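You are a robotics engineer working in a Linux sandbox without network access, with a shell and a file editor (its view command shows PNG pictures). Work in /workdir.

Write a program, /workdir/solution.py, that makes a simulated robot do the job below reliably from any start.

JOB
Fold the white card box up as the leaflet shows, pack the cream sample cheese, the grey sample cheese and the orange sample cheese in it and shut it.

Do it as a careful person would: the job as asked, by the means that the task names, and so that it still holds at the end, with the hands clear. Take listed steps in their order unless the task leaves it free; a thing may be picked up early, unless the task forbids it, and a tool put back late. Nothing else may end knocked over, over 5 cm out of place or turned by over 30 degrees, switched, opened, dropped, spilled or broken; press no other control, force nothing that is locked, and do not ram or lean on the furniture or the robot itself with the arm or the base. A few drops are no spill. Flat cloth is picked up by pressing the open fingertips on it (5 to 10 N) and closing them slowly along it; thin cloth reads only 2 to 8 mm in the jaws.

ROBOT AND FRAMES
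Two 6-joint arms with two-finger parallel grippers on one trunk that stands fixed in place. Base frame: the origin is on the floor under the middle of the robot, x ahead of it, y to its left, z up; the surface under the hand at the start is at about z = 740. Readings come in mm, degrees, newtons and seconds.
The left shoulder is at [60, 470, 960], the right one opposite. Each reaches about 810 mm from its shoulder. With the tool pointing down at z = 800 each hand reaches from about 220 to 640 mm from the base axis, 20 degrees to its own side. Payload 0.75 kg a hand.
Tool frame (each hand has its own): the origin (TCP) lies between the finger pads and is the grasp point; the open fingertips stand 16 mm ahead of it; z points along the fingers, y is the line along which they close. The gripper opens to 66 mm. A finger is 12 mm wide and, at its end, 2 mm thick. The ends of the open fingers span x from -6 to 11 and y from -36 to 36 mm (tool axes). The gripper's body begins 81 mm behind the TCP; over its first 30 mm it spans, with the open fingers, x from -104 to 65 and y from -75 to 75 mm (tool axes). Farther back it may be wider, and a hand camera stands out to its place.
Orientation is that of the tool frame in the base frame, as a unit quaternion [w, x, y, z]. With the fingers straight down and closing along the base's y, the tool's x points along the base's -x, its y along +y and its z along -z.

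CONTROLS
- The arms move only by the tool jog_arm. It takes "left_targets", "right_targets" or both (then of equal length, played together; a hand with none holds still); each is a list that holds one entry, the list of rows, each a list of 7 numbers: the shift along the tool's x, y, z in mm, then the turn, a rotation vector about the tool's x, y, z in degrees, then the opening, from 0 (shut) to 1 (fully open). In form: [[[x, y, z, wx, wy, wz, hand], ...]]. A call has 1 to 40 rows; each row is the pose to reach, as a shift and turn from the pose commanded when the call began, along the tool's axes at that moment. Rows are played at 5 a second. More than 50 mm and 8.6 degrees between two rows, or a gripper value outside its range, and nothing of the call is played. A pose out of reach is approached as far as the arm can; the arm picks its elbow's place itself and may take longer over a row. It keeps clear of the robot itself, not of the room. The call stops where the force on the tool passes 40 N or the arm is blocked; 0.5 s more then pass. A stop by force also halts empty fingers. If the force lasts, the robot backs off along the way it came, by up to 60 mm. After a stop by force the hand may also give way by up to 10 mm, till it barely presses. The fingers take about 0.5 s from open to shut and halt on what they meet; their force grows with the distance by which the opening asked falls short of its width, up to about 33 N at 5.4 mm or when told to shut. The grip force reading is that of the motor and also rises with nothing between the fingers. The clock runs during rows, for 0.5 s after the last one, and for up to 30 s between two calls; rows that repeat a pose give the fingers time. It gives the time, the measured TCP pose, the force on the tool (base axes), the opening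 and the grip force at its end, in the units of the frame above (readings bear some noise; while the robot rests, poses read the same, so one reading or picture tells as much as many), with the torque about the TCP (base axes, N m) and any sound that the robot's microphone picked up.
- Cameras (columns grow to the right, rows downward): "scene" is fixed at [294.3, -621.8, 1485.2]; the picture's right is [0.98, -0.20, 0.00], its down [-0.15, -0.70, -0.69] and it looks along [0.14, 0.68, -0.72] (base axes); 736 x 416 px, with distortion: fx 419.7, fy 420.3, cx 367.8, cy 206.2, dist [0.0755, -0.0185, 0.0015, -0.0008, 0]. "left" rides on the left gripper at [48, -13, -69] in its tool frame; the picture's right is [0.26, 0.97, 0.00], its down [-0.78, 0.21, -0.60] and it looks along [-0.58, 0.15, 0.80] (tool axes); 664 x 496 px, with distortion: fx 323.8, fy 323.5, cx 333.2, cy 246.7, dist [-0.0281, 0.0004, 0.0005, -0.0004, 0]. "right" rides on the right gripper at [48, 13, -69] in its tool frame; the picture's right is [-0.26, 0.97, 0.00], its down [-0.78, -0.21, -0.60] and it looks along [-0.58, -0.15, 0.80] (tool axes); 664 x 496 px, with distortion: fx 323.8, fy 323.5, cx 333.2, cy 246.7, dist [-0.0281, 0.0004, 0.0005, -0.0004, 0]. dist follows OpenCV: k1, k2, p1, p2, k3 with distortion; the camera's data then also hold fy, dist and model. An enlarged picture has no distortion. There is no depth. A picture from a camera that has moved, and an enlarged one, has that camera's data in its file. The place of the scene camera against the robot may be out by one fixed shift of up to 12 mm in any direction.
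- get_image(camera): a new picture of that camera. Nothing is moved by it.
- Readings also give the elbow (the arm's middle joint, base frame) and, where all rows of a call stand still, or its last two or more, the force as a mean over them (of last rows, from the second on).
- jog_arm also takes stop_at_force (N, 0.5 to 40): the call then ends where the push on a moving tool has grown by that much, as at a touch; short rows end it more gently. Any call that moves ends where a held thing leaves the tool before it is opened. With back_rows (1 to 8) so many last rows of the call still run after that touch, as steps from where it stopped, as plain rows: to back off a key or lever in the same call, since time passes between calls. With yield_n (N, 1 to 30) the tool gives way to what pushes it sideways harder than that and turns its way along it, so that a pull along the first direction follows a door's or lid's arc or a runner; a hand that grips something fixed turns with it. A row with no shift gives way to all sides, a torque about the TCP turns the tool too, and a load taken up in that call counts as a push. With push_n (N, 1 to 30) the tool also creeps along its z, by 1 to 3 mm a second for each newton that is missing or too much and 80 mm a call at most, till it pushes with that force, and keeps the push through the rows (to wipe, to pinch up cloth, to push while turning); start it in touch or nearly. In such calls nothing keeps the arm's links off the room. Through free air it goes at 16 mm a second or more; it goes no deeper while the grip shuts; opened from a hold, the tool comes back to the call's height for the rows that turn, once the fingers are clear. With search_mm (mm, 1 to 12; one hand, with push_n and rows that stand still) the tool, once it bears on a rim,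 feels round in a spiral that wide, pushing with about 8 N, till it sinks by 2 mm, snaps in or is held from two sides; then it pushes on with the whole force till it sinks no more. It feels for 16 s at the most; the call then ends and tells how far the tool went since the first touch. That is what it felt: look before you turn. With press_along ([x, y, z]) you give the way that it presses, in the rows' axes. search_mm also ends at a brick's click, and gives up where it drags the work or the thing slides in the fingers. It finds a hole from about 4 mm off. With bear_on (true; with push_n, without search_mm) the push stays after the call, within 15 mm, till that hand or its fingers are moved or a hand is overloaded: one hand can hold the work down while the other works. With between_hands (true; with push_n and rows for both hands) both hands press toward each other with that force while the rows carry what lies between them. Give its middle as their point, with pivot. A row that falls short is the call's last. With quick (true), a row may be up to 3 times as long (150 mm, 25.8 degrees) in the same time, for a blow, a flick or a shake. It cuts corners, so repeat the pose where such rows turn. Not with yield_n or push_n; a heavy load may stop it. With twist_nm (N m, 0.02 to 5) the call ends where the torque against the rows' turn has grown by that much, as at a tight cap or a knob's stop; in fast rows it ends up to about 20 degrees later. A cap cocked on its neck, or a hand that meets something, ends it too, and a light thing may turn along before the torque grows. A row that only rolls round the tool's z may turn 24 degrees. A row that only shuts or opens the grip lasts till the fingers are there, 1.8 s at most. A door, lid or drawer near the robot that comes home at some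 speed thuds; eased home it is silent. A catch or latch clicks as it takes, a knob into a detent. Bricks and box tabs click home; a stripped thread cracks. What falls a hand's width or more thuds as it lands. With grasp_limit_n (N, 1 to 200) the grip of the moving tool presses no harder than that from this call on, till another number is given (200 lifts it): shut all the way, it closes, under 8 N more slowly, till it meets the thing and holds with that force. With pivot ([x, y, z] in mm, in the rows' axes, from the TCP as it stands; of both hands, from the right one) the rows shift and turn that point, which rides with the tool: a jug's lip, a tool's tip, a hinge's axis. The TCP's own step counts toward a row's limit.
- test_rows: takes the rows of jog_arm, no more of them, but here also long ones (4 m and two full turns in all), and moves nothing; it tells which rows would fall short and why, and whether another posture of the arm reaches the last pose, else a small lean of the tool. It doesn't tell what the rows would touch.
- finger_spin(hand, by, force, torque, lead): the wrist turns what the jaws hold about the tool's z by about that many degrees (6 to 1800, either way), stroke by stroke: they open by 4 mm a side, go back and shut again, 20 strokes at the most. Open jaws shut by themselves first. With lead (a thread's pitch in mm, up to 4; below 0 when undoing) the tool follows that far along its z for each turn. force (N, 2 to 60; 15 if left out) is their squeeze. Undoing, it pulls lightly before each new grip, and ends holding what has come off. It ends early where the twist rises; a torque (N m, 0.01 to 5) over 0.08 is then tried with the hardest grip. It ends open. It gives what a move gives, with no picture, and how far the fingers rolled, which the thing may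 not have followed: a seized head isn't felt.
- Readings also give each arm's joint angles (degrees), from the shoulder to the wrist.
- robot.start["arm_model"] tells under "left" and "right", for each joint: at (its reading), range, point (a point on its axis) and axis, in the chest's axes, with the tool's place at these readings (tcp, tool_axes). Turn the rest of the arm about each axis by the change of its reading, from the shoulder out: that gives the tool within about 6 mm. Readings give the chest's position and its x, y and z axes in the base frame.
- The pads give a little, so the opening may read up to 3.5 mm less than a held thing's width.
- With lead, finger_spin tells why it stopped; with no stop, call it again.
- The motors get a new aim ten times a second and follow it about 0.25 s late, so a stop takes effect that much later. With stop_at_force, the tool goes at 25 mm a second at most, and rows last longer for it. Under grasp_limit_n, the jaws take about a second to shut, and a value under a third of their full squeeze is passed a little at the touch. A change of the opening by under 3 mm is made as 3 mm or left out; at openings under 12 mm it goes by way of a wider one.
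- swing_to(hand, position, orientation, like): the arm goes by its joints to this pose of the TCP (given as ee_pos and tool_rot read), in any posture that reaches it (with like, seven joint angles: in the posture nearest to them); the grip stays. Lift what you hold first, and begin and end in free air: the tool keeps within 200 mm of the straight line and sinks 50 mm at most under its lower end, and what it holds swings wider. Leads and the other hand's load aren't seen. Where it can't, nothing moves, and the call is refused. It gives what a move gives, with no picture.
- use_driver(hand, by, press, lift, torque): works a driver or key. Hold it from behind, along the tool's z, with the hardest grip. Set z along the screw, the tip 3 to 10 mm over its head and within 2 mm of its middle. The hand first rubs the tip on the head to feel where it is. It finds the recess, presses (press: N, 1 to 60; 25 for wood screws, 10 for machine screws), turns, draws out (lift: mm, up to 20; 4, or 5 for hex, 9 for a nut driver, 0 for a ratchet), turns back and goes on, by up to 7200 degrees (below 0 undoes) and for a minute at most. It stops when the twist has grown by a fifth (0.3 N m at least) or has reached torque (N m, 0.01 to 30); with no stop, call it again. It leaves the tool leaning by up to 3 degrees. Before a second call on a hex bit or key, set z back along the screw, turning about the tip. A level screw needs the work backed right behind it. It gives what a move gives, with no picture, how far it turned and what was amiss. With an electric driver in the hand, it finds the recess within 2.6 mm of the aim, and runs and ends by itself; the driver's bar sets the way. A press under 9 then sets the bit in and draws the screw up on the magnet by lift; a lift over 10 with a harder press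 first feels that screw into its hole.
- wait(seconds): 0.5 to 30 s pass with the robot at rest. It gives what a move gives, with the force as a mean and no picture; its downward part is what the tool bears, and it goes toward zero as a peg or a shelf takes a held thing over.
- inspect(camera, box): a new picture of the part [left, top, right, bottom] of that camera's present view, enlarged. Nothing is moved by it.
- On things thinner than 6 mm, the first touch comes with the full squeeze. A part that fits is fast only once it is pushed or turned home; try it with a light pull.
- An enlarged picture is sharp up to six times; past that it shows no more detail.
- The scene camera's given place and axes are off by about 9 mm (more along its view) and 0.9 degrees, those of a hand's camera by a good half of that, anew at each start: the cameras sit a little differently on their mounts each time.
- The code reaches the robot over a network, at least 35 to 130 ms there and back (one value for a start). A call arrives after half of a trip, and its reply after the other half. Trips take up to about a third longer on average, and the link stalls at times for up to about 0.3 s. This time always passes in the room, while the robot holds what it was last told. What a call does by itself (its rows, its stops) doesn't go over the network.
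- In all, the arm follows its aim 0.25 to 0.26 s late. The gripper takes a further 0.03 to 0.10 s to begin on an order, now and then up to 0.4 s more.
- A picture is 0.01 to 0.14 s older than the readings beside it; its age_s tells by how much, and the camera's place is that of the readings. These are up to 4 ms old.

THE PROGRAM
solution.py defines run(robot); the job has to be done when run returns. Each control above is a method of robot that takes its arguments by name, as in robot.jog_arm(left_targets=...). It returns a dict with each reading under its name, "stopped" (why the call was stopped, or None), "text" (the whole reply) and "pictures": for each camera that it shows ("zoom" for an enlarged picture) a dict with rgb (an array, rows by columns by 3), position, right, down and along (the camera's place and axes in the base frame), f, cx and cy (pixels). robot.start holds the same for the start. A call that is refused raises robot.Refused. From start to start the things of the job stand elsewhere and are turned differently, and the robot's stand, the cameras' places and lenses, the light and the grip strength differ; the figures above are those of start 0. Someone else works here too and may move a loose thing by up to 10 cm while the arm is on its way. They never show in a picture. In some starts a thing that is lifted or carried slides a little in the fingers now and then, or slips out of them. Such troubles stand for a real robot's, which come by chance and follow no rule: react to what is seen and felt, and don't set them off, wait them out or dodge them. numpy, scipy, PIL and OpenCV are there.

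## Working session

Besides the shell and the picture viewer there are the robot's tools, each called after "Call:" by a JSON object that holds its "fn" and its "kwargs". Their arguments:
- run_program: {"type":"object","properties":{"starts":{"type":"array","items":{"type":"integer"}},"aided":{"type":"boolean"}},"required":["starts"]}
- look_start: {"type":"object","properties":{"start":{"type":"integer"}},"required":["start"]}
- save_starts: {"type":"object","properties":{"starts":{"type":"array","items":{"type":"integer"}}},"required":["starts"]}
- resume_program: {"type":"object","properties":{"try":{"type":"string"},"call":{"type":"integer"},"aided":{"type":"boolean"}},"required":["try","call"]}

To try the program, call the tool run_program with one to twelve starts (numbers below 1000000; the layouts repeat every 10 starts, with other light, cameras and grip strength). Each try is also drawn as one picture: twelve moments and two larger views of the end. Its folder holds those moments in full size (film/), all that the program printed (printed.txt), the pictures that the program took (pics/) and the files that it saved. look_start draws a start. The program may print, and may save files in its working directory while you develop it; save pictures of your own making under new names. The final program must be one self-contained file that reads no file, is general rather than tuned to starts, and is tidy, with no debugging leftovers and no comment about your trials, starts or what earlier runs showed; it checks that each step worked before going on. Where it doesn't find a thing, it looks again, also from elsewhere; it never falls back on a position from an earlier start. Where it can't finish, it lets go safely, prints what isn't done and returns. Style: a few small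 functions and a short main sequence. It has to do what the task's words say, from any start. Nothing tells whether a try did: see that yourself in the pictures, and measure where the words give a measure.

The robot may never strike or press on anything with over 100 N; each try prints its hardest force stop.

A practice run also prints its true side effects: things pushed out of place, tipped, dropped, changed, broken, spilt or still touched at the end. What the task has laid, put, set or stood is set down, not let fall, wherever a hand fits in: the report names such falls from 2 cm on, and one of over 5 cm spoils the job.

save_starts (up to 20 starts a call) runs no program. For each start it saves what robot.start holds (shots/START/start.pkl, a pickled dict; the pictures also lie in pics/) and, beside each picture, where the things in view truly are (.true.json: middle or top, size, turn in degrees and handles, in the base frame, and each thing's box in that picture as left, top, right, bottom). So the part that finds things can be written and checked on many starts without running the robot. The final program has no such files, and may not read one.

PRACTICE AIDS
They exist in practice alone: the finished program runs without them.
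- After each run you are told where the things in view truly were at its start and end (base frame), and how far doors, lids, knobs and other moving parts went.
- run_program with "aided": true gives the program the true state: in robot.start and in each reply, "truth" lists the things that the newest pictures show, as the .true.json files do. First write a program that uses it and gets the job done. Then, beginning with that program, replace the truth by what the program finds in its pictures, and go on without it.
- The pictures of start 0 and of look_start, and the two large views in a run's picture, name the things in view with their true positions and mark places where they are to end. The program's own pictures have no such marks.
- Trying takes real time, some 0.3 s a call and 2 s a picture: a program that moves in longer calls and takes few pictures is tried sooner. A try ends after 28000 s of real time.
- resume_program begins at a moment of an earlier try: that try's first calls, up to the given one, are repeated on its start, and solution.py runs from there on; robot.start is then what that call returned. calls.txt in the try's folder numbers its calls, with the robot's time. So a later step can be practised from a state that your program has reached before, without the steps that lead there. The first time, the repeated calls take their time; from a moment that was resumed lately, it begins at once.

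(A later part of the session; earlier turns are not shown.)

Call:
{"fn": "run_program", "kwargs": {"starts": [200,201,202,203,204,205,206,207,208,209]}}

```text
start 200: the program ran to its end; ended at 1953 s after 916 calls; force stops 0; side effects: none; picture: runs/072_start200/film.png
truly, at the start (base frame, mm): white card box middle [449.0, 17.0, 741.0], turned 172.0 degrees; cream sample cheese middle [337.0, 265.0, 759.0], turned 144.0 degrees; white card box inside top [448.0, 15.0, 743.0], turned 172.0 degrees; grey sample cheese middle [674.0, 209.0, 758.0], turned 148.0 degrees; orange sample cheese middle [491.0, 255.0, 757.0], turned -140.0 degrees; white card box right side middle [348.0, 31.0, 741.0], turned to -0.0 degrees (shut 90.0, open 0.0); white card box right back ear middle [334.0, -74.0, 741.0], turned to 0.0 degrees (shut 90.0, open 0.0); white card box right front ear middle [363.0, 137.0, 741.0], turned to -0.0 degrees (shut 90.0, open 0.0); white card box back wall middle [434.0, -89.0, 741.0], turned to -0.0 degrees (shut 90.0, open 0.0); white card box right lid wing middle [330.0, -179.0, 741.0], turned to 0.0 degrees (shut 90.0, open 0.0); white card box inner wall middle [471.0, 177.0, 741.0], turned to 0.0 degrees (shut 90.0, open 0.0); white card box wall top middle [467.0, 149.0, 741.0], turned to -0.0 degrees (shut 90.0, open 0.0); white card box front wall middle [463.0, 122.0, 741.0], turned to -0.0 degrees (shut 90.0, open 0.0); white card box lid middle [420.0, -189.0, 741.0], turned to 0.0 degrees (shut 90.0, open 0.0); white card box left side middle [549.0, 3.0, 741.0], turned to -0.0 degrees (shut 90.0, open 0.0); white card box left back ear middle [534.0, -102.0, 741.0], turned to 0.0 degrees (shut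 90.0, open 0.0)
truly, at the end (base frame, mm): white card box wall top middle [396.0, 106.0, 791.0], turned to 90.2 degrees (shut 90.0, open 0.0); white card box front wall middle [396.0, 109.0, 766.0], turned to 89.4 degrees (shut 90.0, open 0.0); white card box inner wall middle [397.0, 102.0, 766.0], turned to 89.3 degrees (shut 90.0, open 0.0); white card box lid flap middle [397.0, 98.0, 764.0], turned to 84.5 degrees (shut 90.0, open 0.0); white card box right side middle [326.0, 22.0, 766.0], turned to 89.7 degrees (shut 90.0, open 0.0); white card box right lid wing middle [332.0, 18.0, 768.0], turned to 93.0 degrees (shut 90.0, open 0.0); white card box lid middle [403.0, 20.0, 787.0], turned to 94.8 degrees (shut 90.0, open 0.0); white card box left lid wing middle [473.0, 28.0, 768.0], turned to 93.3 degrees (shut 90.0, open 0.0); white card box left side middle [479.0, 33.0, 766.0], turned to 89.7 degrees (shut 90.0, open 0.0); white card box right back ear middle [359.0, -54.0, 766.0], turned to 89.8 degrees (shut 90.0, open 0.0); white card box back wall middle [408.0, -55.0, 766.0], turned to 87.6 degrees (shut 90.0, open 0.0)
truly, parts that move: white card box right side turns from 90 (shut) to 0 (open) degrees: -0 at the start, -0 to 145.2 on the way, 89.7 at the end; white card box right back ear turns from 90 (shut) to 0 (open) degrees: 0 at the start, -25.2 to 172 on the way, 89.8 at the end; white card box right front ear turns from 90 (shut) to 0 (open) degrees: -0 at the start, -25.2 to 155.7 on the way, 89.6 at the end; white card box back wall turns from 90 (shut) to 0 (open) degrees: -0 at the start, -0.9 to 90.5 on the way, 87.6 at the end; white card box right lid wing turns from 90 (shut) to 0 (open) degrees: 0 at the start, 0 to 161.2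 on the way, 93 at the end; white card box inner wall turns from 90 (shut) to 0 (open) degrees: 0 at the start, -0.2 to 103.7 on the way, 89.3 at the end; white card box wall top turns from 90 (shut) to 0 (open) degrees: -0 at the start, -0 to 110.5 on the way, 90.2 at the end; white card box front wall turns from 90 (shut) to 0 (open) degrees: -0 at the start, -0.2 to 92 on the way, 89.4 at the end
Hitch: the edge of a panel could not be lifted
Hitch: the edge of a panel could not be lifted
Hitch: the edge of a panel could not be lifted
Hitch: the box has moved
The box is folded, packed and shut.

start 201: the program ran to its end; ended at 1420 s after 650 calls; force stops 0; side effects: none; picture: runs/072_start201/film.png
truly, at the start (base frame, mm): white card box middle [393.0, -31.0, 741.0], turned 175.0 degrees; cream sample cheese middle [346.0, 221.0, 759.0], turned -56.0 degrees; white card box inside top [393.0, -32.0, 743.0], turned 175.0 degrees; grey sample cheese middle [591.0, 218.0, 758.0], turned 105.0 degrees; orange sample cheese middle [614.0, 326.0, 757.0], turned -135.0 degrees; white card box right side middle [292.0, -22.0, 741.0], turned to -0.0 degrees (shut 90.0, open 0.0); white card box inner wall middle [407.0, 130.0, 741.0], turned to 0.0 degrees (shut 90.0, open 0.0); white card box right back ear middle [284.0, -127.0, 741.0], turned to 0.0 degrees (shut 90.0, open 0.0); white card box wall top middle [405.0, 103.0, 741.0], turned to -0.0 degrees (shut 90.0, open 0.0); white card box back wall middle [384.0, -137.0, 741.0], turned to -0.0 degrees (shut 90.0, open 0.0); white card box right front ear middle [302.0, 85.0, 741.0], turned to -0.0 degrees (shut 90.0, open 0.0); white card box front wall middle [402.0, 75.0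, 741.0], turned to -0.0 degrees (shut 90.0, open 0.0); white card box right lid wing middle [285.0, -233.0, 741.0], turned to 0.0 degrees (shut 90.0, open 0.0); white card box left front ear middle [503.0, 68.0, 741.0], turned to -0.0 degrees (shut 90.0, open 0.0); white card box lid middle [376.0, -237.0, 741.0], turned to 0.0 degrees (shut 90.0, open 0.0); white card box left side middle [494.0, -39.0, 741.0], turned to -0.0 degrees (shut 90.0, open 0.0)
truly, at the end (base frame, mm): white card box middle [402.0, 31.0, 741.0], turned -176.0 degrees; white card box wall top middle [397.0, 109.0, 791.0], turned to 85.3 degrees (shut 90.0, open 0.0); white card box front wall middle [397.0, 113.0, 766.0], turned to 89.4 degrees (shut 90.0, open 0.0); white card box inner wall middle [397.0, 106.0, 767.0], turned to 93.9 degrees (shut 90.0, open 0.0); white card box lid flap middle [398.0, 101.0, 764.0], turned to 84.9 degrees (shut 90.0, open 0.0); white card box right side middle [326.0, 26.0, 766.0], turned to 89.7 degrees (shut 90.0, open 0.0); white card box right lid wing middle [332.0, 21.0, 768.0], turned to 92.8 degrees (shut 90.0, open 0.0); white card box lid middle [403.0, 24.0, 787.0], turned to 94.8 degrees (shut 90.0, open 0.0); white card box left lid wing middle [473.0, 31.0, 768.0], turned to 95.6 degrees (shut 90.0, open 0.0); white card box left side middle [479.0, 36.0, 766.0], turned to 89.7 degrees (shut 90.0, open 0.0); white card box right back ear middle [359.0, -50.0, 766.0], turned to 90.6 degrees (shut 90.0, open 0.0); white card box back wall middle [408.0, -51.0, 766.0], turned to 87.7 degrees (shut 90.0, open 0.0)
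truly, parts that move: white card box right side turns from 90 (shut) to 0 (open) degrees: -0 at the start, -0 to 146 on the way, 89.7 at the end; white card box inner wall turns from 90 (shut) to 0 (open) degrees: 0 at the start, -0.5 to 102.5 on the way, 93.9 at the end; white card box right back ear turns from 90 (shut) to 0 (open) degrees: 0 at the start, -27.5 to 172 on the way, 90.6 at the end; white card box wall top turns from 90 (shut) to 0 (open) degrees: -0 at the start, -0 to 111.7 on the way, 85.3 at the end; white card box back wall turns from 90 (shut) to 0 (open) degrees: -0 at the start, -1.2 to 90.6 on the way, 87.7 at the end; white card box right front ear turns from 90 (shut) to 0 (open) degrees: -0 at the start, -27.6 to 155.7 on the way, 89.6 at the end; white card box front wall turns from 90 (shut) to 0 (open) degrees: -0 at the start, -0.2 to 91.9 on the way, 89.4 at the end; white card box right lid wing turns from 90 (shut) to 0 (open) degrees: 0 at the start, 0 to 160.6 on the way, 92.8 at the end
Hitch: the arm was stopped: stopped in row 6 (left hand): the held thing left the tool; the commanded pose is now the measured one
The box is folded, packed and shut.

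start 202: the program ran to its end; ended at 1379 s after 614 calls; force stops 0; side effects: none; picture: runs/072_start202/film.png
truly, at the start (base frame, mm): white card box middle [441.0, 24.0, 741.0], turned -162.0 degrees; cream sample cheese middle [352.0, 282.0, 759.0], turned 102.0 degrees; white card box inside top [442.0, 23.0, 743.0], turned -162.0 degrees; grey sample cheese middle [445.0, 251.0, 758.0], turned -130.0 degrees; orange sample cheese middle [605.0, 263.0, 757.0], turned -51.0 degrees; white card box right side middle [345.0, -7.0, 741.0], turned to -0.0 degrees (shut 90.0, open 0.0); white card box right front ear middle [312.0, 95.0, 741.0], turned to -0.0 degrees (shut 90.0, open 0.0); white card box right back ear middle [378.0, -108.0, 741.0], turned to 0.0 degrees (shut 90.0, open 0.0); white card box front wall middle [408.0, 125.0, 741.0], turned to -0.0 degrees (shut 90.0, open 0.0); white card box wall top middle [400.0, 152.0, 741.0], turned to -0.0 degrees (shut 90.0, open 0.0); white card box inner wall middle [391.0, 178.0, 741.0], turned to 0.0 degrees (shut 90.0, open 0.0); white card box back wall middle [474.0, -77.0, 741.0], turned to -0.0 degrees (shut 90.0, open 0.0); white card box right lid wing middle [421.0, -204.0, 741.0], turned to 0.0 degrees (shut 90.0, open 0.0); white card box left side middle [537.0, 56.0, 741.0], turned to -0.0 degrees (shut 90.0, open 0.0); white card box left front ear middle [504.0, 158.0, 741.0], turned to -0.0 degrees (shut 90.0, open 0.0); white card box lid middle [506.0, -173.0, 741.0], turned to 0.0 degrees (shut 90.0, open 0.0)
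truly, at the end (base frame, mm): white card box wall top middle [385.0, 116.0, 791.0], turned to 90.0 degrees (shut 90.0, open 0.0); white card box front wall middle [384.0, 120.0, 766.0], turned to 89.4 degrees (shut 90.0, open 0.0); white card box inner wall middle [385.0, 113.0, 766.0], turned to 89.6 degrees (shut 90.0, open 0.0); white card box lid flap middle [386.0, 108.0, 764.0], turned to 84.5 degrees (shut 90.0, open 0.0); white card box right side middle [317.0, 30.0, 766.0], turned to 89.7 degrees (shut 90.0, open 0.0); white card box right lid wing middle [323.0, 26.0, 768.0], turned to 92.4 degrees (shut 90.0, open 0.0); white card box lid middle [394.0, 31.0, 787.0], turned to 94.8 degrees (shut 90.0, open 0.0); white card box left lid wing middle [464.0, 41.0, 768.0], turned to 94.7 degrees (shut 90.0, open 0.0); white card box left side middle [469.0, 46.0, 766.0], turned to 89.6 degrees (shut 90.0, open 0.0); white card box right back ear middle [353.0, -45.0, 766.0], turned to 89.9 degrees (shut 90.0, open 0.0); white card box back wall middle [402.0, -44.0, 766.0], turned to 87.6 degrees (shut 90.0, open 0.0)
truly, parts that move: white card box right side turns from 90 (shut) to 0 (open) degrees: -0 at the start, -0 to 146.1 on the way, 89.7 at the end; white card box right front ear turns from 90 (shut) to 0 (open) degrees: -0 at the start, -27.9 to 154.4 on the way, 89.6 at the end; white card box right back ear turns from 90 (shut) to 0 (open) degrees: 0 at the start, -27.9 to 172 on the way, 89.9 at the end; white card box front wall turns from 90 (shut) to 0 (open) degrees: -0 at the start, -0.2 to 92.1 on the way, 89.4 at the end; white card box wall top turns from 90 (shut) to 0 (open) degrees: -0 at the start, -0 to 111 on the way, 90 at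 the end; white card box inner wall turns from 90 (shut) to 0 (open) degrees: 0 at the start, -0.3 to 103.9 on the way, 89.6 at the end; white card box back wall turns from 90 (shut) to 0 (open) degrees: -0 at the start, -1.2 to 90.6 on the way, 87.6 at the end; white card box right lid wing turns from 90 (shut) to 0 (open) degrees: 0 at the start, 0 to 159.9 on the way, 92.4 at the end
The box is folded, packed and shut.

start 203: the program ran to its end; ended at 1398 s after 625 calls; force stops 0; side effects: none; picture: runs/072_start203/film.png
truly, at the start (base frame, mm): white card box middle [489.0, -54.0, 741.0], turned 177.0 degrees; cream sample cheese middle [584.0, 215.0, 759.0], turned 175.0 degrees; white card box inside top [489.0, -56.0, 743.0], turned 177.0 degrees; grey sample cheese middle [468.0, 230.0, 758.0], turned -5.0 degrees; orange sample cheese middle [588.0, 322.0, 757.0], turned 119.0 degrees; white card box right side middle [388.0, -49.0, 741.0], turned to -0.0 degrees (shut 90.0, open 0.0); white card box right back ear middle [382.0, -154.0, 741.0], turned to 0.0 degrees (shut 90.0, open 0.0); white card box right front ear middle [394.0, 59.0, 741.0], turned to -0.0 degrees (shut 90.0, open 0.0); white card box back wall middle [483.0, -160.0, 741.0], turned to -0.0 degrees (shut 90.0, open 0.0); white card box front wall middle [495.0, 52.0, 741.0], turned to -0.0 degrees (shut 90.0, open 0.0); white card box wall top middle [496.0, 80.0, 741.0], turned to -0.0 degrees (shut 90.0, open 0.0); white card box right lid wing middle [387.0, -259.0, 741.0], turned to 0.0 degrees (shut 90.0, open 0.0); white card box inner wall middle [498.0, 107.0, 741.0], turned to 0.0 degrees (shut 90.0, open 0.0); white card box left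 side middle [590.0, -60.0, 741.0], turned to -0.0 degrees (shut 90.0, open 0.0); white card box lid middle [478.0, -261.0, 741.0], turned to 0.0 degrees (shut 90.0, open 0.0); white card box left back ear middle [584.0, -165.0, 741.0], turned to 0.0 degrees (shut 90.0, open 0.0)
truly, at the end (base frame, mm): white card box middle [396.0, 32.0, 741.0], turned -175.0 degrees; white card box wall top middle [389.0, 110.0, 791.0], turned to 87.5 degrees (shut 90.0, open 0.0); white card box front wall middle [389.0, 113.0, 766.0], turned to 89.4 degrees (shut 90.0, open 0.0); white card box inner wall middle [389.0, 106.0, 767.0], turned to 91.9 degrees (shut 90.0, open 0.0); white card box lid flap middle [390.0, 102.0, 764.0], turned to 84.6 degrees (shut 90.0, open 0.0); white card box right side middle [320.0, 25.0, 766.0], turned to 89.7 degrees (shut 90.0, open 0.0); white card box right lid wing middle [326.0, 21.0, 768.0], turned to 92.8 degrees (shut 90.0, open 0.0); white card box lid middle [397.0, 25.0, 787.0], turned to 94.8 degrees (shut 90.0, open 0.0); white card box left lid wing middle [467.0, 34.0, 768.0], turned to 94.2 degrees (shut 90.0, open 0.0); white card box left side middle [473.0, 39.0, 766.0], turned to 89.7 degrees (shut 90.0, open 0.0); white card box right back ear middle [354.0, -50.0, 766.0], turned to 90.3 degrees (shut 90.0, open 0.0); white card box back wall middle [404.0, -50.0, 766.0], turned to 87.6 degrees (shut 90.0, open 0.0)
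truly, parts that move: white card box right side turns from 90 (shut) to 0 (open) degrees: -0 at the start, -0 to 145.5 on the way, 89.7 at the end; white card box right back ear turns from 90 (shut) to 0 (open) degrees: 0 at the start, -26 to 172 on the way, 90.3 at the end; white card box right front ear turns from 90 (shut) to 0 (open) degrees: -0 at the start, -26.1 to 154.6 on the way, 89.6 at the end; white card box back wall turns from 90 (shut) to 0 (open) degrees: -0 at the start, -1.2 to 90.6 on the way, 87.6 at the end; white card box front wall turns from 90 (shut) to 0 (open) degrees: -0 at the start, -0.2 to 92.8 on the way, 89.4 at the end; white card box wall top turns from 90 (shut) to 0 (open) degrees: -0 at the start, -0 to 108.6 on the way, 87.5 at the end; white card box right lid wing turns from 90 (shut) to 0 (open) degrees: 0 at the start, 0 to 160.6 on the way, 92.8 at the end; white card box inner wall turns from 90 (shut) to 0 (open) degrees: 0 at the start, -0.2 to 109.7 on the way, 91.9 at the end
The box is folded, packed and shut.

start 204: the program ran to its end; ended at 1669 s after 687 calls; force stops 0; side effects: none; picture: runs/072_start204/film.png
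truly, at the start (base frame, mm): white card box middle [446.0, 40.0, 741.0], turned 177.0 degrees; cream sample cheese middle [622.0, 210.0, 759.0], turned 12.0 degrees; white card box inside top [446.0, 39.0, 743.0], turned 177.0 degrees; grey sample cheese middle [498.0, 277.0, 758.0], turned 162.0 degrees; orange sample cheese middle [295.0, 308.0, 757.0], turned 56.0 degrees; white card box right back ear middle [339.0, -59.0, 741.0], turned to 0.0 degrees (shut 90.0, open 0.0); white card box right side middle [345.0, 46.0, 741.0], turned to -0.0 degrees (shut 90.0, open 0.0); white card box right lid wing middle [343.0, -164.0, 741.0], turned to 0.0 degrees (shut 90.0, open 0.0); white card box back wall middle [440.0, -66.0, 741.0], turned to -0.0 degrees (shut 90.0, open 0.0); white card box right front ear middle [352.0, 154.0, 741.0], turned to -0.0 degrees (shut 90.0, open 0.0); white card box lid middle [434.0, -167.0, 741.0], turned to 0.0 degrees (shut 90.0, open 0.0); white card box inner wall middle [456.0, 202.0, 741.0], turned to 0.0 degrees (shut 90.0, open 0.0); white card box wall top middle [454.0, 174.0, 741.0], turned to -0.0 degrees (shut 90.0, open 0.0); white card box front wall middle [453.0, 147.0, 741.0], turned to -0.0 degrees (shut 90.0, open 0.0); white card box left back ear middle [541.0, -71.0, 741.0], turned to 0.0 degrees (shut 90.0, open 0.0); white card box left side middle [547.0, 34.0, 741.0], turned to -0.0 degrees (shut 90.0, open 0.0)
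truly, at the end (base frame, mm): white card box right back ear middle [361.0, -49.0, 766.0], turned to 89.4 degrees (shut 90.0, open 0.0); white card box back wall middle [410.0, -47.0, 766.0], turned to 87.6 degrees (shut 90.0, open 0.0); white card box right lid wing middle [329.0, 21.0, 768.0], turned to 92.4 degrees (shut 90.0, open 0.0); white card box right side middle [323.0, 25.0, 766.0], turned to 89.8 degrees (shut 90.0, open 0.0); white card box lid middle [400.0, 28.0, 787.0], turned to 94.8 degrees (shut 90.0, open 0.0); white card box left lid wing middle [469.0, 40.0, 768.0], turned to 95.2 degrees (shut 90.0, open 0.0); white card box left side middle [475.0, 45.0, 766.0], turned to 89.7 degrees (shut 90.0, open 0.0); white card box wall top middle [389.0, 113.0, 791.0], turned to 89.3 degrees (shut 90.0, open 0.0); white card box lid flap middle [390.0, 105.0, 764.0], turned to 84.7 degrees (shut 90.0, open 0.0); white card box inner wall middle [389.0, 109.0, 766.0], turned to 90.0 degrees (shut 90.0, open 0.0); white card box front wall middle [388.0, 116.0, 766.0], turned to 89.4 degrees (shut 90.0, open 0.0)
truly, parts that move: white card box right back ear turns from 90 (shut) to 0 (open) degrees: 0 at the start, -35.3 to 172 on the way, 89.4 at the end; white card box right side turns from 90 (shut) to 0 (open) degrees: -0 at the start, -0 to 148.3 on the way, 89.8 at the end; white card box right lid wing turns from 90 (shut) to 0 (open) degrees: 0 at the start, 0 to 160.2 on the way, 92.4 at the end; white card box back wall turns from 90 (shut) to 0 (open) degrees: -0 at the start, -1.3 to 90.5 on the way, 87.6 at the end; white card box right front ear turns from 90 (shut) to 0 (open) degrees: -0 at the start, -35.3 to 155.8 on the way,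 89.6 at the end; white card box lid turns from 90 (shut) to 0 (open) degrees: 0 at the start, -0.7 to 94.8 on the way, 94.8 at the end; white card box inner wall turns from 90 (shut) to 0 (open) degrees: 0 at the start, -0.5 to 107.2 on the way, 90 at the end; white card box wall top turns from 90 (shut) to 0 (open) degrees: -0 at the start, -0 to 111.1 on the way, 89.3 at the end
The box is folded, packed and shut.

start 205: the program ran to its end; ended at 1450 s after 627 calls; force stops 0; side effects: none; picture: runs/072_start205/film.png
truly, at the start (base frame, mm): white card box middle [462.0, -30.0, 741.0], turned -177.0 degrees; cream sample cheese middle [390.0, 253.0, 759.0], turned 162.0 degrees; white card box inside top [463.0, -31.0, 743.0], turned -177.0 degrees; grey sample cheese middle [682.0, 186.0, 758.0], turned -177.0 degrees; orange sample cheese middle [561.0, 280.0, 757.0], turned -148.0 degrees; white card box right side middle [361.0, -34.0, 741.0], turned to -0.0 degrees (shut 90.0, open 0.0); white card box right front ear middle [356.0, 73.0, 741.0], turned to -0.0 degrees (shut 90.0, open 0.0); white card box right back ear middle [367.0, -140.0, 741.0], turned to 0.0 degrees (shut 90.0, open 0.0); white card box front wall middle [457.0, 77.0, 741.0], turned to -0.0 degrees (shut 90.0, open 0.0); white card box inner wall middle [455.0, 132.0, 741.0], turned to 0.0 degrees (shut 90.0, open 0.0); white card box wall top middle [456.0, 104.0, 741.0], turned to -0.0 degrees (shut 90.0, open 0.0); white card box back wall middle [468.0, -136.0, 741.0], turned to -0.0 degrees (shut 90.0, open 0.0); white card box right lid wing middle [382.0, -244.0, 741.0], turned to 0.0 degrees (shut 90.0, open 0.0); white card box left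 front ear middle [558.0, 83.0, 741.0], turned to -0.0 degrees (shut 90.0, open 0.0); white card box left side middle [564.0, -25.0, 741.0], turned to -0.0 degrees (shut 90.0, open 0.0); white card box lid middle [472.0, -237.0, 741.0], turned to 0.0 degrees (shut 90.0, open 0.0)
truly, at the end (base frame, mm): white card box middle [397.0, 32.0, 741.0], turned -174.0 degrees; white card box wall top middle [390.0, 110.0, 791.0], turned to 90.2 degrees (shut 90.0, open 0.0); white card box front wall middle [389.0, 114.0, 766.0], turned to 89.4 degrees (shut 90.0, open 0.0); white card box inner wall middle [390.0, 107.0, 766.0], turned to 89.0 degrees (shut 90.0, open 0.0); white card box lid flap middle [390.0, 102.0, 764.0], turned to 84.8 degrees (shut 90.0, open 0.0); white card box right side middle [321.0, 25.0, 766.0], turned to 89.7 degrees (shut 90.0, open 0.0); white card box right lid wing middle [327.0, 20.0, 768.0], turned to 91.4 degrees (shut 90.0, open 0.0); white card box lid middle [398.0, 25.0, 787.0], turned to 94.8 degrees (shut 90.0, open 0.0); white card box left lid wing middle [468.0, 35.0, 768.0], turned to 94.6 degrees (shut 90.0, open 0.0); white card box left side middle [474.0, 40.0, 766.0], turned to 89.6 degrees (shut 90.0, open 0.0); white card box right back ear middle [356.0, -51.0, 766.0], turned to 89.4 degrees (shut 90.0, open 0.0); white card box back wall middle [406.0, -50.0, 766.0], turned to 87.6 degrees (shut 90.0, open 0.0)
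truly, parts that move: white card box right side turns from 90 (shut) to 0 (open) degrees: -0 at the start, -0 to 145.1 on the way, 89.7 at the end; white card box right front ear turns from 90 (shut) to 0 (open) degrees: -0 at the start, -24.9 to 157.6 on the way, 89.6 at the end; white card box right back ear turns from 90 (shut) to 0 (open) degrees: 0 at the start, -24.9 to 172 on the way, 89.4 at the end; white card box front wall turns from 90 (shut) to 0 (open) degrees: -0 at the start, -0.2 to 91.7 on the way, 89.4 at the end; white card box inner wall turns from 90 (shut) to 0 (open) degrees: 0 at the start, -0.2 to 105.6 on the way, 89 at the end; white card box wall top turns from 90 (shut) to 0 (open) degrees: -0 at the start, -0 to 109.2 on the way, 90.2 at the end; white card box back wall turns from 90 (shut) to 0 (open) degrees: -0 at the start, -1 to 90.6 on the way, 87.6 at the end; white card box right lid wing turns from 90 (shut) to 0 (open) degrees: 0 at the start, 0 to 158 on the way, 91.4 at the end
The box is folded, packed and shut.

start 206: the program ran to its end; ended at 1428 s after 638 calls; force stops 0; side effects: none; picture: runs/072_start206/film.png
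truly, at the start (base frame, mm): white card box middle [419.0, -2.0, 741.0], turned 167.0 degrees; cream sample cheese middle [378.0, 280.0, 759.0], turned 163.0 degrees; white card box inside top [419.0, -4.0, 743.0], turned 167.0 degrees; grey sample cheese middle [663.0, 274.0, 758.0], turned -3.0 degrees; orange sample cheese middle [462.0, 252.0, 757.0], turned -78.0 degrees; white card box right back ear middle [298.0, -84.0, 741.0], turned to 0.0 degrees (shut 90.0, open 0.0); white card box right side middle [320.0, 19.0, 741.0], turned to -0.0 degrees (shut 90.0, open 0.0); white card box inner wall middle [454.0, 155.0, 741.0], turned to 0.0 degrees (shut 90.0, open 0.0); white card box back wall middle [396.0, -106.0, 741.0], turned to -0.0 degrees (shut 90.0, open 0.0); white card box wall top middle [448.0, 128.0, 741.0], turned to -0.0 degrees (shut 90.0, open 0.0); white card box right front ear middle [344.0, 124.0, 741.0], turned to -0.0 degrees (shut 90.0, open 0.0); white card box right lid wing middle [285.0, -188.0, 741.0], turned to 0.0 degrees (shut 90.0, open 0.0); white card box front wall middle [442.0, 101.0, 741.0], turned to -0.0 degrees (shut 90.0, open 0.0); white card box lid middle [374.0, -205.0, 741.0], turned to -0.0 degrees (shut 90.0, open 0.0); white card box left back ear middle [495.0, -128.0, 741.0], turned to 0.0 degrees (shut 90.0, open 0.0); white card box left side middle [518.0, -24.0, 741.0], turned to -0.0 degrees (shut 90.0, open 0.0)
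truly, at the end (base frame, mm): white card box middle [399.0, 32.0, 741.0], turned -174.0 degrees; white card box wall top middle [391.0, 110.0, 791.0], turned to 90.5 degrees (shut 90.0, open 0.0); white card box front wall middle [391.0, 113.0, 766.0], turned to 89.4 degrees (shut 90.0, open 0.0); white card box inner wall middle [392.0, 106.0, 766.0], turned to 88.6 degrees (shut 90.0, open 0.0); white card box lid flap middle [392.0, 102.0, 764.0], turned to 84.9 degrees (shut 90.0, open 0.0); white card box right side middle [323.0, 24.0, 766.0], turned to 89.7 degrees (shut 90.0, open 0.0); white card box right lid wing middle [329.0, 20.0, 768.0], turned to 92.3 degrees (shut 90.0, open 0.0); white card box lid middle [400.0, 25.0, 787.0], turned to 94.8 degrees (shut 90.0, open 0.0); white card box left lid wing middle [470.0, 34.0, 768.0], turned to 94.6 degrees (shut 90.0, open 0.0); white card box left side middle [475.0, 39.0, 766.0], turned to 89.7 degrees (shut 90.0, open 0.0); white card box right back ear middle [358.0, -51.0, 766.0], turned to 89.4 degrees (shut 90.0, open 0.0); white card box back wall middle [407.0, -51.0, 766.0], turned to 87.6 degrees (shut 90.0, open 0.0)
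truly, parts that move: white card box right back ear turns from 90 (shut) to 0 (open) degrees: 0 at the start, -27.9 to 172 on the way, 89.4 at the end; white card box right side turns from 90 (shut) to 0 (open) degrees: -0 at the start, -0 to 146.7 on the way, 89.7 at the end; white card box inner wall turns from 90 (shut) to 0 (open) degrees: 0 at the start, -0.2 to 103.5 on the way, 88.6 at the end; white card box back wall turns from 90 (shut) to 0 (open) degrees: -0 at the start, -1.3 to 90.6 on the way, 87.6 at the end; white card box wall top turns from 90 (shut) to 0 (open) degrees: -0 at the start, -0 to 111.3 on the way, 90.5 at the end; white card box right front ear turns from 90 (shut) to 0 (open) degrees: -0 at the start, -27.9 to 156 on the way, 89.6 at the end; white card box right lid wing turns from 90 (shut) to 0 (open) degrees: 0 at the start, 0 to 159.7 on the way, 92.3 at the end; white card box front wall turns from 90 (shut) to 0 (open) degrees: -0 at the start, -0.2 to 92 on the way, 89.4 at the end
The box is folded, packed and shut.

start 207: the program ran to its end; ended at 1517 s after 647 calls; force stops 0; side effects: none; picture: runs/072_start207/film.png
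truly, at the start (base frame, mm): white card box middle [481.0, -2.0, 741.0], turned -180.0 degrees; cream sample cheese middle [505.0, 284.0, 759.0], turned 179.0 degrees; white card box inside top [481.0, -4.0, 743.0], turned -180.0 degrees; grey sample cheese middle [418.0, 259.0, 758.0], turned -172.0 degrees; orange sample cheese middle [584.0, 308.0, 757.0], turned 104.0 degrees; white card box right side middle [380.0, -3.0, 741.0], turned to -0.0 degrees (shut 90.0, open 0.0); white card box right back ear middle [380.0, -108.0, 741.0], turned to 0.0 degrees (shut 90.0, open 0.0); white card box right front ear middle [379.0, 105.0, 741.0], turned to -0.0 degrees (shut 90.0, open 0.0); white card box inner wall middle [480.0, 159.0, 741.0], turned to 0.0 degrees (shut 90.0, open 0.0); white card box right lid wing middle [391.0, -213.0, 741.0], turned to 0.0 degrees (shut 90.0, open 0.0); white card box back wall middle [481.0, -109.0, 741.0], turned to -0.0 degrees (shut 90.0, open 0.0); white card box wall top middle [480.0, 132.0, 741.0], turned to -0.0 degrees (shut 90.0, open 0.0); white card box front wall middle [481.0, 104.0, 741.0], turned to -0.0 degrees (shut 90.0, open 0.0); white card box lid middle [481.0, -210.0, 741.0], turned to 0.0 degrees (shut 90.0, open 0.0); white card box left front ear middle [582.0, 105.0, 741.0], turned to -0.0 degrees (shut 90.0, open 0.0); white card box left side middle [582.0, -2.0, 741.0], turned to -0.0 degrees (shut 90.0, open 0.0)
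truly, at the end (base frame, mm): white card box wall top middle [388.0, 113.0, 791.0], turned to 86.9 degrees (shut 90.0, open 0.0); white card box front wall middle [387.0, 116.0, 766.0], turned to 89.4 degrees (shut 90.0, open 0.0); white card box inner wall middle [388.0, 109.0, 767.0], turned to 92.3 degrees (shut 90.0, open 0.0); white card box lid flap middle [389.0, 104.0, 764.0], turned to 84.9 degrees (shut 90.0, open 0.0); white card box right side middle [319.0, 27.0, 766.0], turned to 89.7 degrees (shut 90.0, open 0.0); white card box right lid wing middle [325.0, 23.0, 768.0], turned to 92.0 degrees (shut 90.0, open 0.0); white card box lid middle [396.0, 28.0, 787.0], turned to 94.8 degrees (shut 90.0, open 0.0); white card box left lid wing middle [466.0, 37.0, 768.0], turned to 93.1 degrees (shut 90.0, open 0.0); white card box left side middle [471.0, 42.0, 766.0], turned to 89.7 degrees (shut 90.0, open 0.0); white card box right back ear middle [354.0, -48.0, 766.0], turned to 90.3 degrees (shut 90.0, open 0.0); white card box back wall middle [403.0, -48.0, 766.0], turned to 87.6 degrees (shut 90.0, open 0.0)
truly, parts that move: white card box right side turns from 90 (shut) to 0 (open) degrees: -0 at the start, -0 to 145.4 on the way, 89.7 at the end; white card box right back ear turns from 90 (shut) to 0 (open) degrees: 0 at the start, -25.8 to 172 on the way, 90.3 at the end; white card box right front ear turns from 90 (shut) to 0 (open) degrees: -0 at the start, -25.9 to 155.7 on the way, 89.6 at the end; white card box inner wall turns from 90 (shut) to 0 (open) degrees: 0 at the start, 0 to 102.6 on the way, 92.3 at the end; white card box right lid wing turns from 90 (shut) to 0 (open) degrees: 0 at the start, 0 to 159.4 on the way, 92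 at the end; white card box back wall turns from 90 (shut) to 0 (open) degrees: -0 at the start, -1.2 to 90.6 on the way, 87.6 at the end; white card box wall top turns from 90 (shut) to 0 (open) degrees: -0 at the start, -0 to 109.5 on the way, 86.9 at the end; white card box front wall turns from 90 (shut) to 0 (open) degrees: -0 at the start, -0.2 to 91.5 on the way, 89.4 at the end
The box is folded, packed and shut.

start 208: the program ran to its end; ended at 1450 s after 612 calls; force stops 0; side effects: none; picture: runs/072_start208/film.png
truly, at the start (base frame, mm): white card box middle [337.0, -13.0, 741.0], turned -179.0 degrees; cream sample cheese middle [378.0, 218.0, 759.0], turned 98.0 degrees; white card box inside top [337.0, -14.0, 743.0], turned -179.0 degrees; grey sample cheese middle [610.0, 309.0, 758.0], turned -74.0 degrees; orange sample cheese middle [464.0, 221.0, 757.0], turned 34.0 degrees; white card box back wall middle [338.0, -119.0, 741.0], turned to -0.0 degrees (shut 90.0, open 0.0); white card box left side middle [438.0, -11.0, 741.0], turned to -0.0 degrees (shut 90.0, open 0.0); white card box right side middle [235.0, -14.0, 741.0], turned to -0.0 degrees (shut 90.0, open 0.0); white card box left back ear middle [439.0, -117.0, 741.0], turned to 0.0 degrees (shut 90.0, open 0.0); white card box right back ear middle [237.0, -120.0, 741.0], turned to 0.0 degrees (shut 90.0, open 0.0); white card box inner wall middle [334.0, 149.0, 741.0], turned to 0.0 degrees (shut 90.0, open 0.0); white card box front wall middle [335.0, 94.0, 741.0], turned to -0.0 degrees (shut 90.0, open 0.0); white card box wall top middle [334.0, 122.0, 741.0], turned to -0.0 degrees (shut 90.0, open 0.0); white card box left front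 ear middle [436.0, 97.0, 741.0], turned to -0.0 degrees (shut 90.0, open 0.0); white card box lid middle [340.0, -220.0, 741.0], turned to 0.0 degrees (shut 90.0, open 0.0); white card box right front ear middle [234.0, 93.0, 741.0], turned to -0.0 degrees (shut 90.0, open 0.0)
truly, at the end (base frame, mm): white card box right back ear middle [353.0, -55.0, 766.0], turned to 89.7 degrees (shut 90.0, open 0.0); white card box back wall middle [402.0, -54.0, 766.0], turned to 87.9 degrees (shut 90.0, open 0.0); white card box right lid wing middle [323.0, 16.0, 768.0], turned to 92.1 degrees (shut 90.0, open 0.0); white card box right side middle [317.0, 20.0, 766.0], turned to 89.6 degrees (shut 90.0, open 0.0); white card box lid middle [394.0, 21.0, 787.0], turned to 94.6 degrees (shut 90.0, open 0.0); white card box left lid wing middle [464.0, 31.0, 768.0], turned to 93.7 degrees (shut 90.0, open 0.0); white card box left side middle [470.0, 36.0, 766.0], turned to 89.6 degrees (shut 90.0, open 0.0); white card box wall top middle [385.0, 106.0, 791.0], turned to 90.1 degrees (shut 90.0, open 0.0); white card box lid flap middle [386.0, 98.0, 764.0], turned to 85.1 degrees (shut 90.0, open 0.0); white card box inner wall middle [385.0, 102.0, 766.0], turned to 89.1 degrees (shut 90.0, open 0.0); white card box front wall middle [385.0, 109.0, 766.0], turned to 89.4 degrees (shut 90.0, open 0.0)
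truly, parts that move: white card box back wall turns from 90 (shut) to 0 (open) degrees: -0 at the start, -1.2 to 90.6 on the way, 87.9 at the end; white card box left side turns from 90 (shut) to 0 (open) degrees: -0 at the start, -0 to 140.6 on the way, 89.6 at the end; white card box right side turns from 90 (shut) to 0 (open) degrees: -0 at the start, -0 to 145.2 on the way, 89.6 at the end; white card box left back ear turns from 90 (shut) to 0 (open) degrees: 0 at the start, -12.5 to 172 on the way, 89.7 at the end; white card box right back ear turns from 90 (shut) to 0 (open) degrees: 0 at the start, -25.3 to 172 on the way, 89.7 at the end; white card box inner wall turns from 90 (shut) to 0 (open) degrees: 0 at the start, -0.2 to 100.4 on the way, 89.1 at the end; white card box front wall turns from 90 (shut) to 0 (open) degrees: -0 at the start, -0.1 to 92.4 on the way, 89.4 at the end; white card box wall top turns from 90 (shut) to 0 (open) degrees: -0 at the start, -0 to 107.7 on the way, 90.1 at the end
The box is folded, packed and shut.

start 209: the program ran to its end; ended at 1368 s after 623 calls; force stops 0; side effects: none; picture: runs/072_start209/film.png
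truly, at the start (base frame, mm): white card box middle [486.0, 1.0, 741.0], turned 165.0 degrees; cream sample cheese middle [492.0, 331.0, 759.0], turned -89.0 degrees; white card box inside top [485.0, -1.0, 743.0], turned 165.0 degrees; grey sample cheese middle [405.0, 250.0, 758.0], turned 52.0 degrees; orange sample cheese middle [536.0, 220.0, 757.0], turned 2.0 degrees; white card box right back ear middle [361.0, -75.0, 741.0], turned to 0.0 degrees (shut 90.0, open 0.0); white card box right side middle [388.0, 27.0, 741.0], turned to -0.0 degrees (shut 90.0, open 0.0); white card box right lid wing middle [343.0, -179.0, 741.0], turned to 0.0 degrees (shut 90.0, open 0.0); white card box back wall middle [458.0, -102.0, 741.0], turned to -0.0 degrees (shut 90.0, open 0.0); white card box right front ear middle [416.0, 131.0, 741.0], turned to -0.0 degrees (shut 90.0, open 0.0); white card box lid middle [432.0, -199.0, 741.0], turned to 0.0 degrees (shut 90.0, open 0.0); white card box inner wall middle [528.0, 157.0, 741.0], turned to 0.0 degrees (shut 90.0, open 0.0); white card box wall top middle [521.0, 130.0, 741.0], turned to -0.0 degrees (shut 90.0, open 0.0); white card box front wall middle [514.0, 103.0, 741.0], turned to -0.0 degrees (shut 90.0, open 0.0); white card box lid flap middle [406.0, -292.0, 741.0], turned to 0.0 degrees (shut 90.0, open 0.0); white card box left back ear middle [556.0, -128.0, 741.0], turned to 0.0 degrees (shut 90.0, open 0.0)
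truly, at the end (base frame, mm): white card box wall top middle [394.0, 110.0, 791.0], turned to 88.8 degrees (shut 90.0, open 0.0); white card box front wall middle [393.0, 114.0, 766.0], turned to 89.4 degrees (shut 90.0, open 0.0); white card box inner wall middle [394.0, 107.0, 766.0], turned to 90.6 degrees (shut 90.0, open 0.0); white card box lid flap middle [395.0, 102.0, 764.0], turned to 84.8 degrees (shut 90.0, open 0.0); white card box right side middle [325.0, 25.0, 766.0], turned to 89.6 degrees (shut 90.0, open 0.0); white card box right lid wing middle [330.0, 21.0, 768.0], turned to 91.4 degrees (shut 90.0, open 0.0); white card box lid middle [401.0, 25.0, 787.0], turned to 94.7 degrees (shut 90.0, open 0.0); white card box left lid wing middle [471.0, 34.0, 768.0], turned to 95.0 degrees (shut 90.0, open 0.0); white card box left side middle [477.0, 39.0, 766.0], turned to 89.6 degrees (shut 90.0, open 0.0); white card box right back ear middle [359.0, -50.0, 766.0], turned to 89.6 degrees (shut 90.0, open 0.0); white card box back wall middle [408.0, -50.0, 766.0], turned to 87.7 degrees (shut 90.0, open 0.0)
truly, parts that move: white card box right back ear turns from 90 (shut) to 0 (open) degrees: 0 at the start, -27.2 to 172 on the way, 89.6 at the end; white card box right side turns from 90 (shut) to 0 (open) degrees: -0 at the start, -0 to 145.9 on the way, 89.6 at the end; white card box right lid wing turns from 90 (shut) to 0 (open) degrees: 0 at the start, 0 to 157.8 on the way, 91.4 at the end; white card box back wall turns from 90 (shut) to 0 (open) degrees: -0 at the start, -1.2 to 90.6 on the way, 87.7 at the end; white card box right front ear turns from 90 (shut) to 0 (open) degrees: -0 at the start, -27.2 to 156.7 on the way,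 89.6 at the end; white card box lid turns from 90 (shut) to 0 (open) degrees: 0 at the start, -0.3 to 94.7 on the way, 94.7 at the end; white card box inner wall turns from 90 (shut) to 0 (open) degrees: 0 at the start, -0.2 to 108.1 on the way, 90.6 at the end; white card box wall top turns from 90 (shut) to 0 (open) degrees: -0 at the start, -0 to 109.3 on the way, 88.8 at the end
The box is folded, packed and shut.
```

```bash
cd /workdir; ls runs | tail -15; ls runs/072_start200; ls runs/072_start200/pics | wc -l; cmp solution.py old/solution_v1.py && echo same; wc -l solution.py
```

```text
069_start37
069_start38
069_start39
070_start31
071_start48
072_start200
072_start201
072_start202
072_start203
072_start204
072_start205
072_start206
072_start207
072_start208
072_start209
calls.txt
film
film.png
pics
printed.txt
solution.py
598
same
1475 solution.py
```

```bash
cd /workdir; for s in 200 201 202 203 204 205 206 207 208 209; do echo "== $s"; cat runs/072_start$s/printed.txt; done
```

```text
== 200
Hitch: the edge of a panel could not be lifted
Hitch: the edge of a panel could not be lifted
Hitch: the edge of a panel could not be lifted
Hitch: the box has moved
The box is folded, packed and shut.
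== 201
Hitch: the arm was stopped: stopped in row 6 (left hand): the held thing left the tool; the commanded pose is now the measured one
The box is folded, packed and shut.
== 202
The box is folded, packed and shut.
== 203
The box is folded, packed and shut.
== 204
The box is folded, packed and shut.
== 205
The box is folded, packed and shut.
== 206
The box is folded, packed and shut.
== 207
The box is folded, packed and shut.
== 208
The box is folded, packed and shut.
== 209
The box is folded, packed and shut.
```

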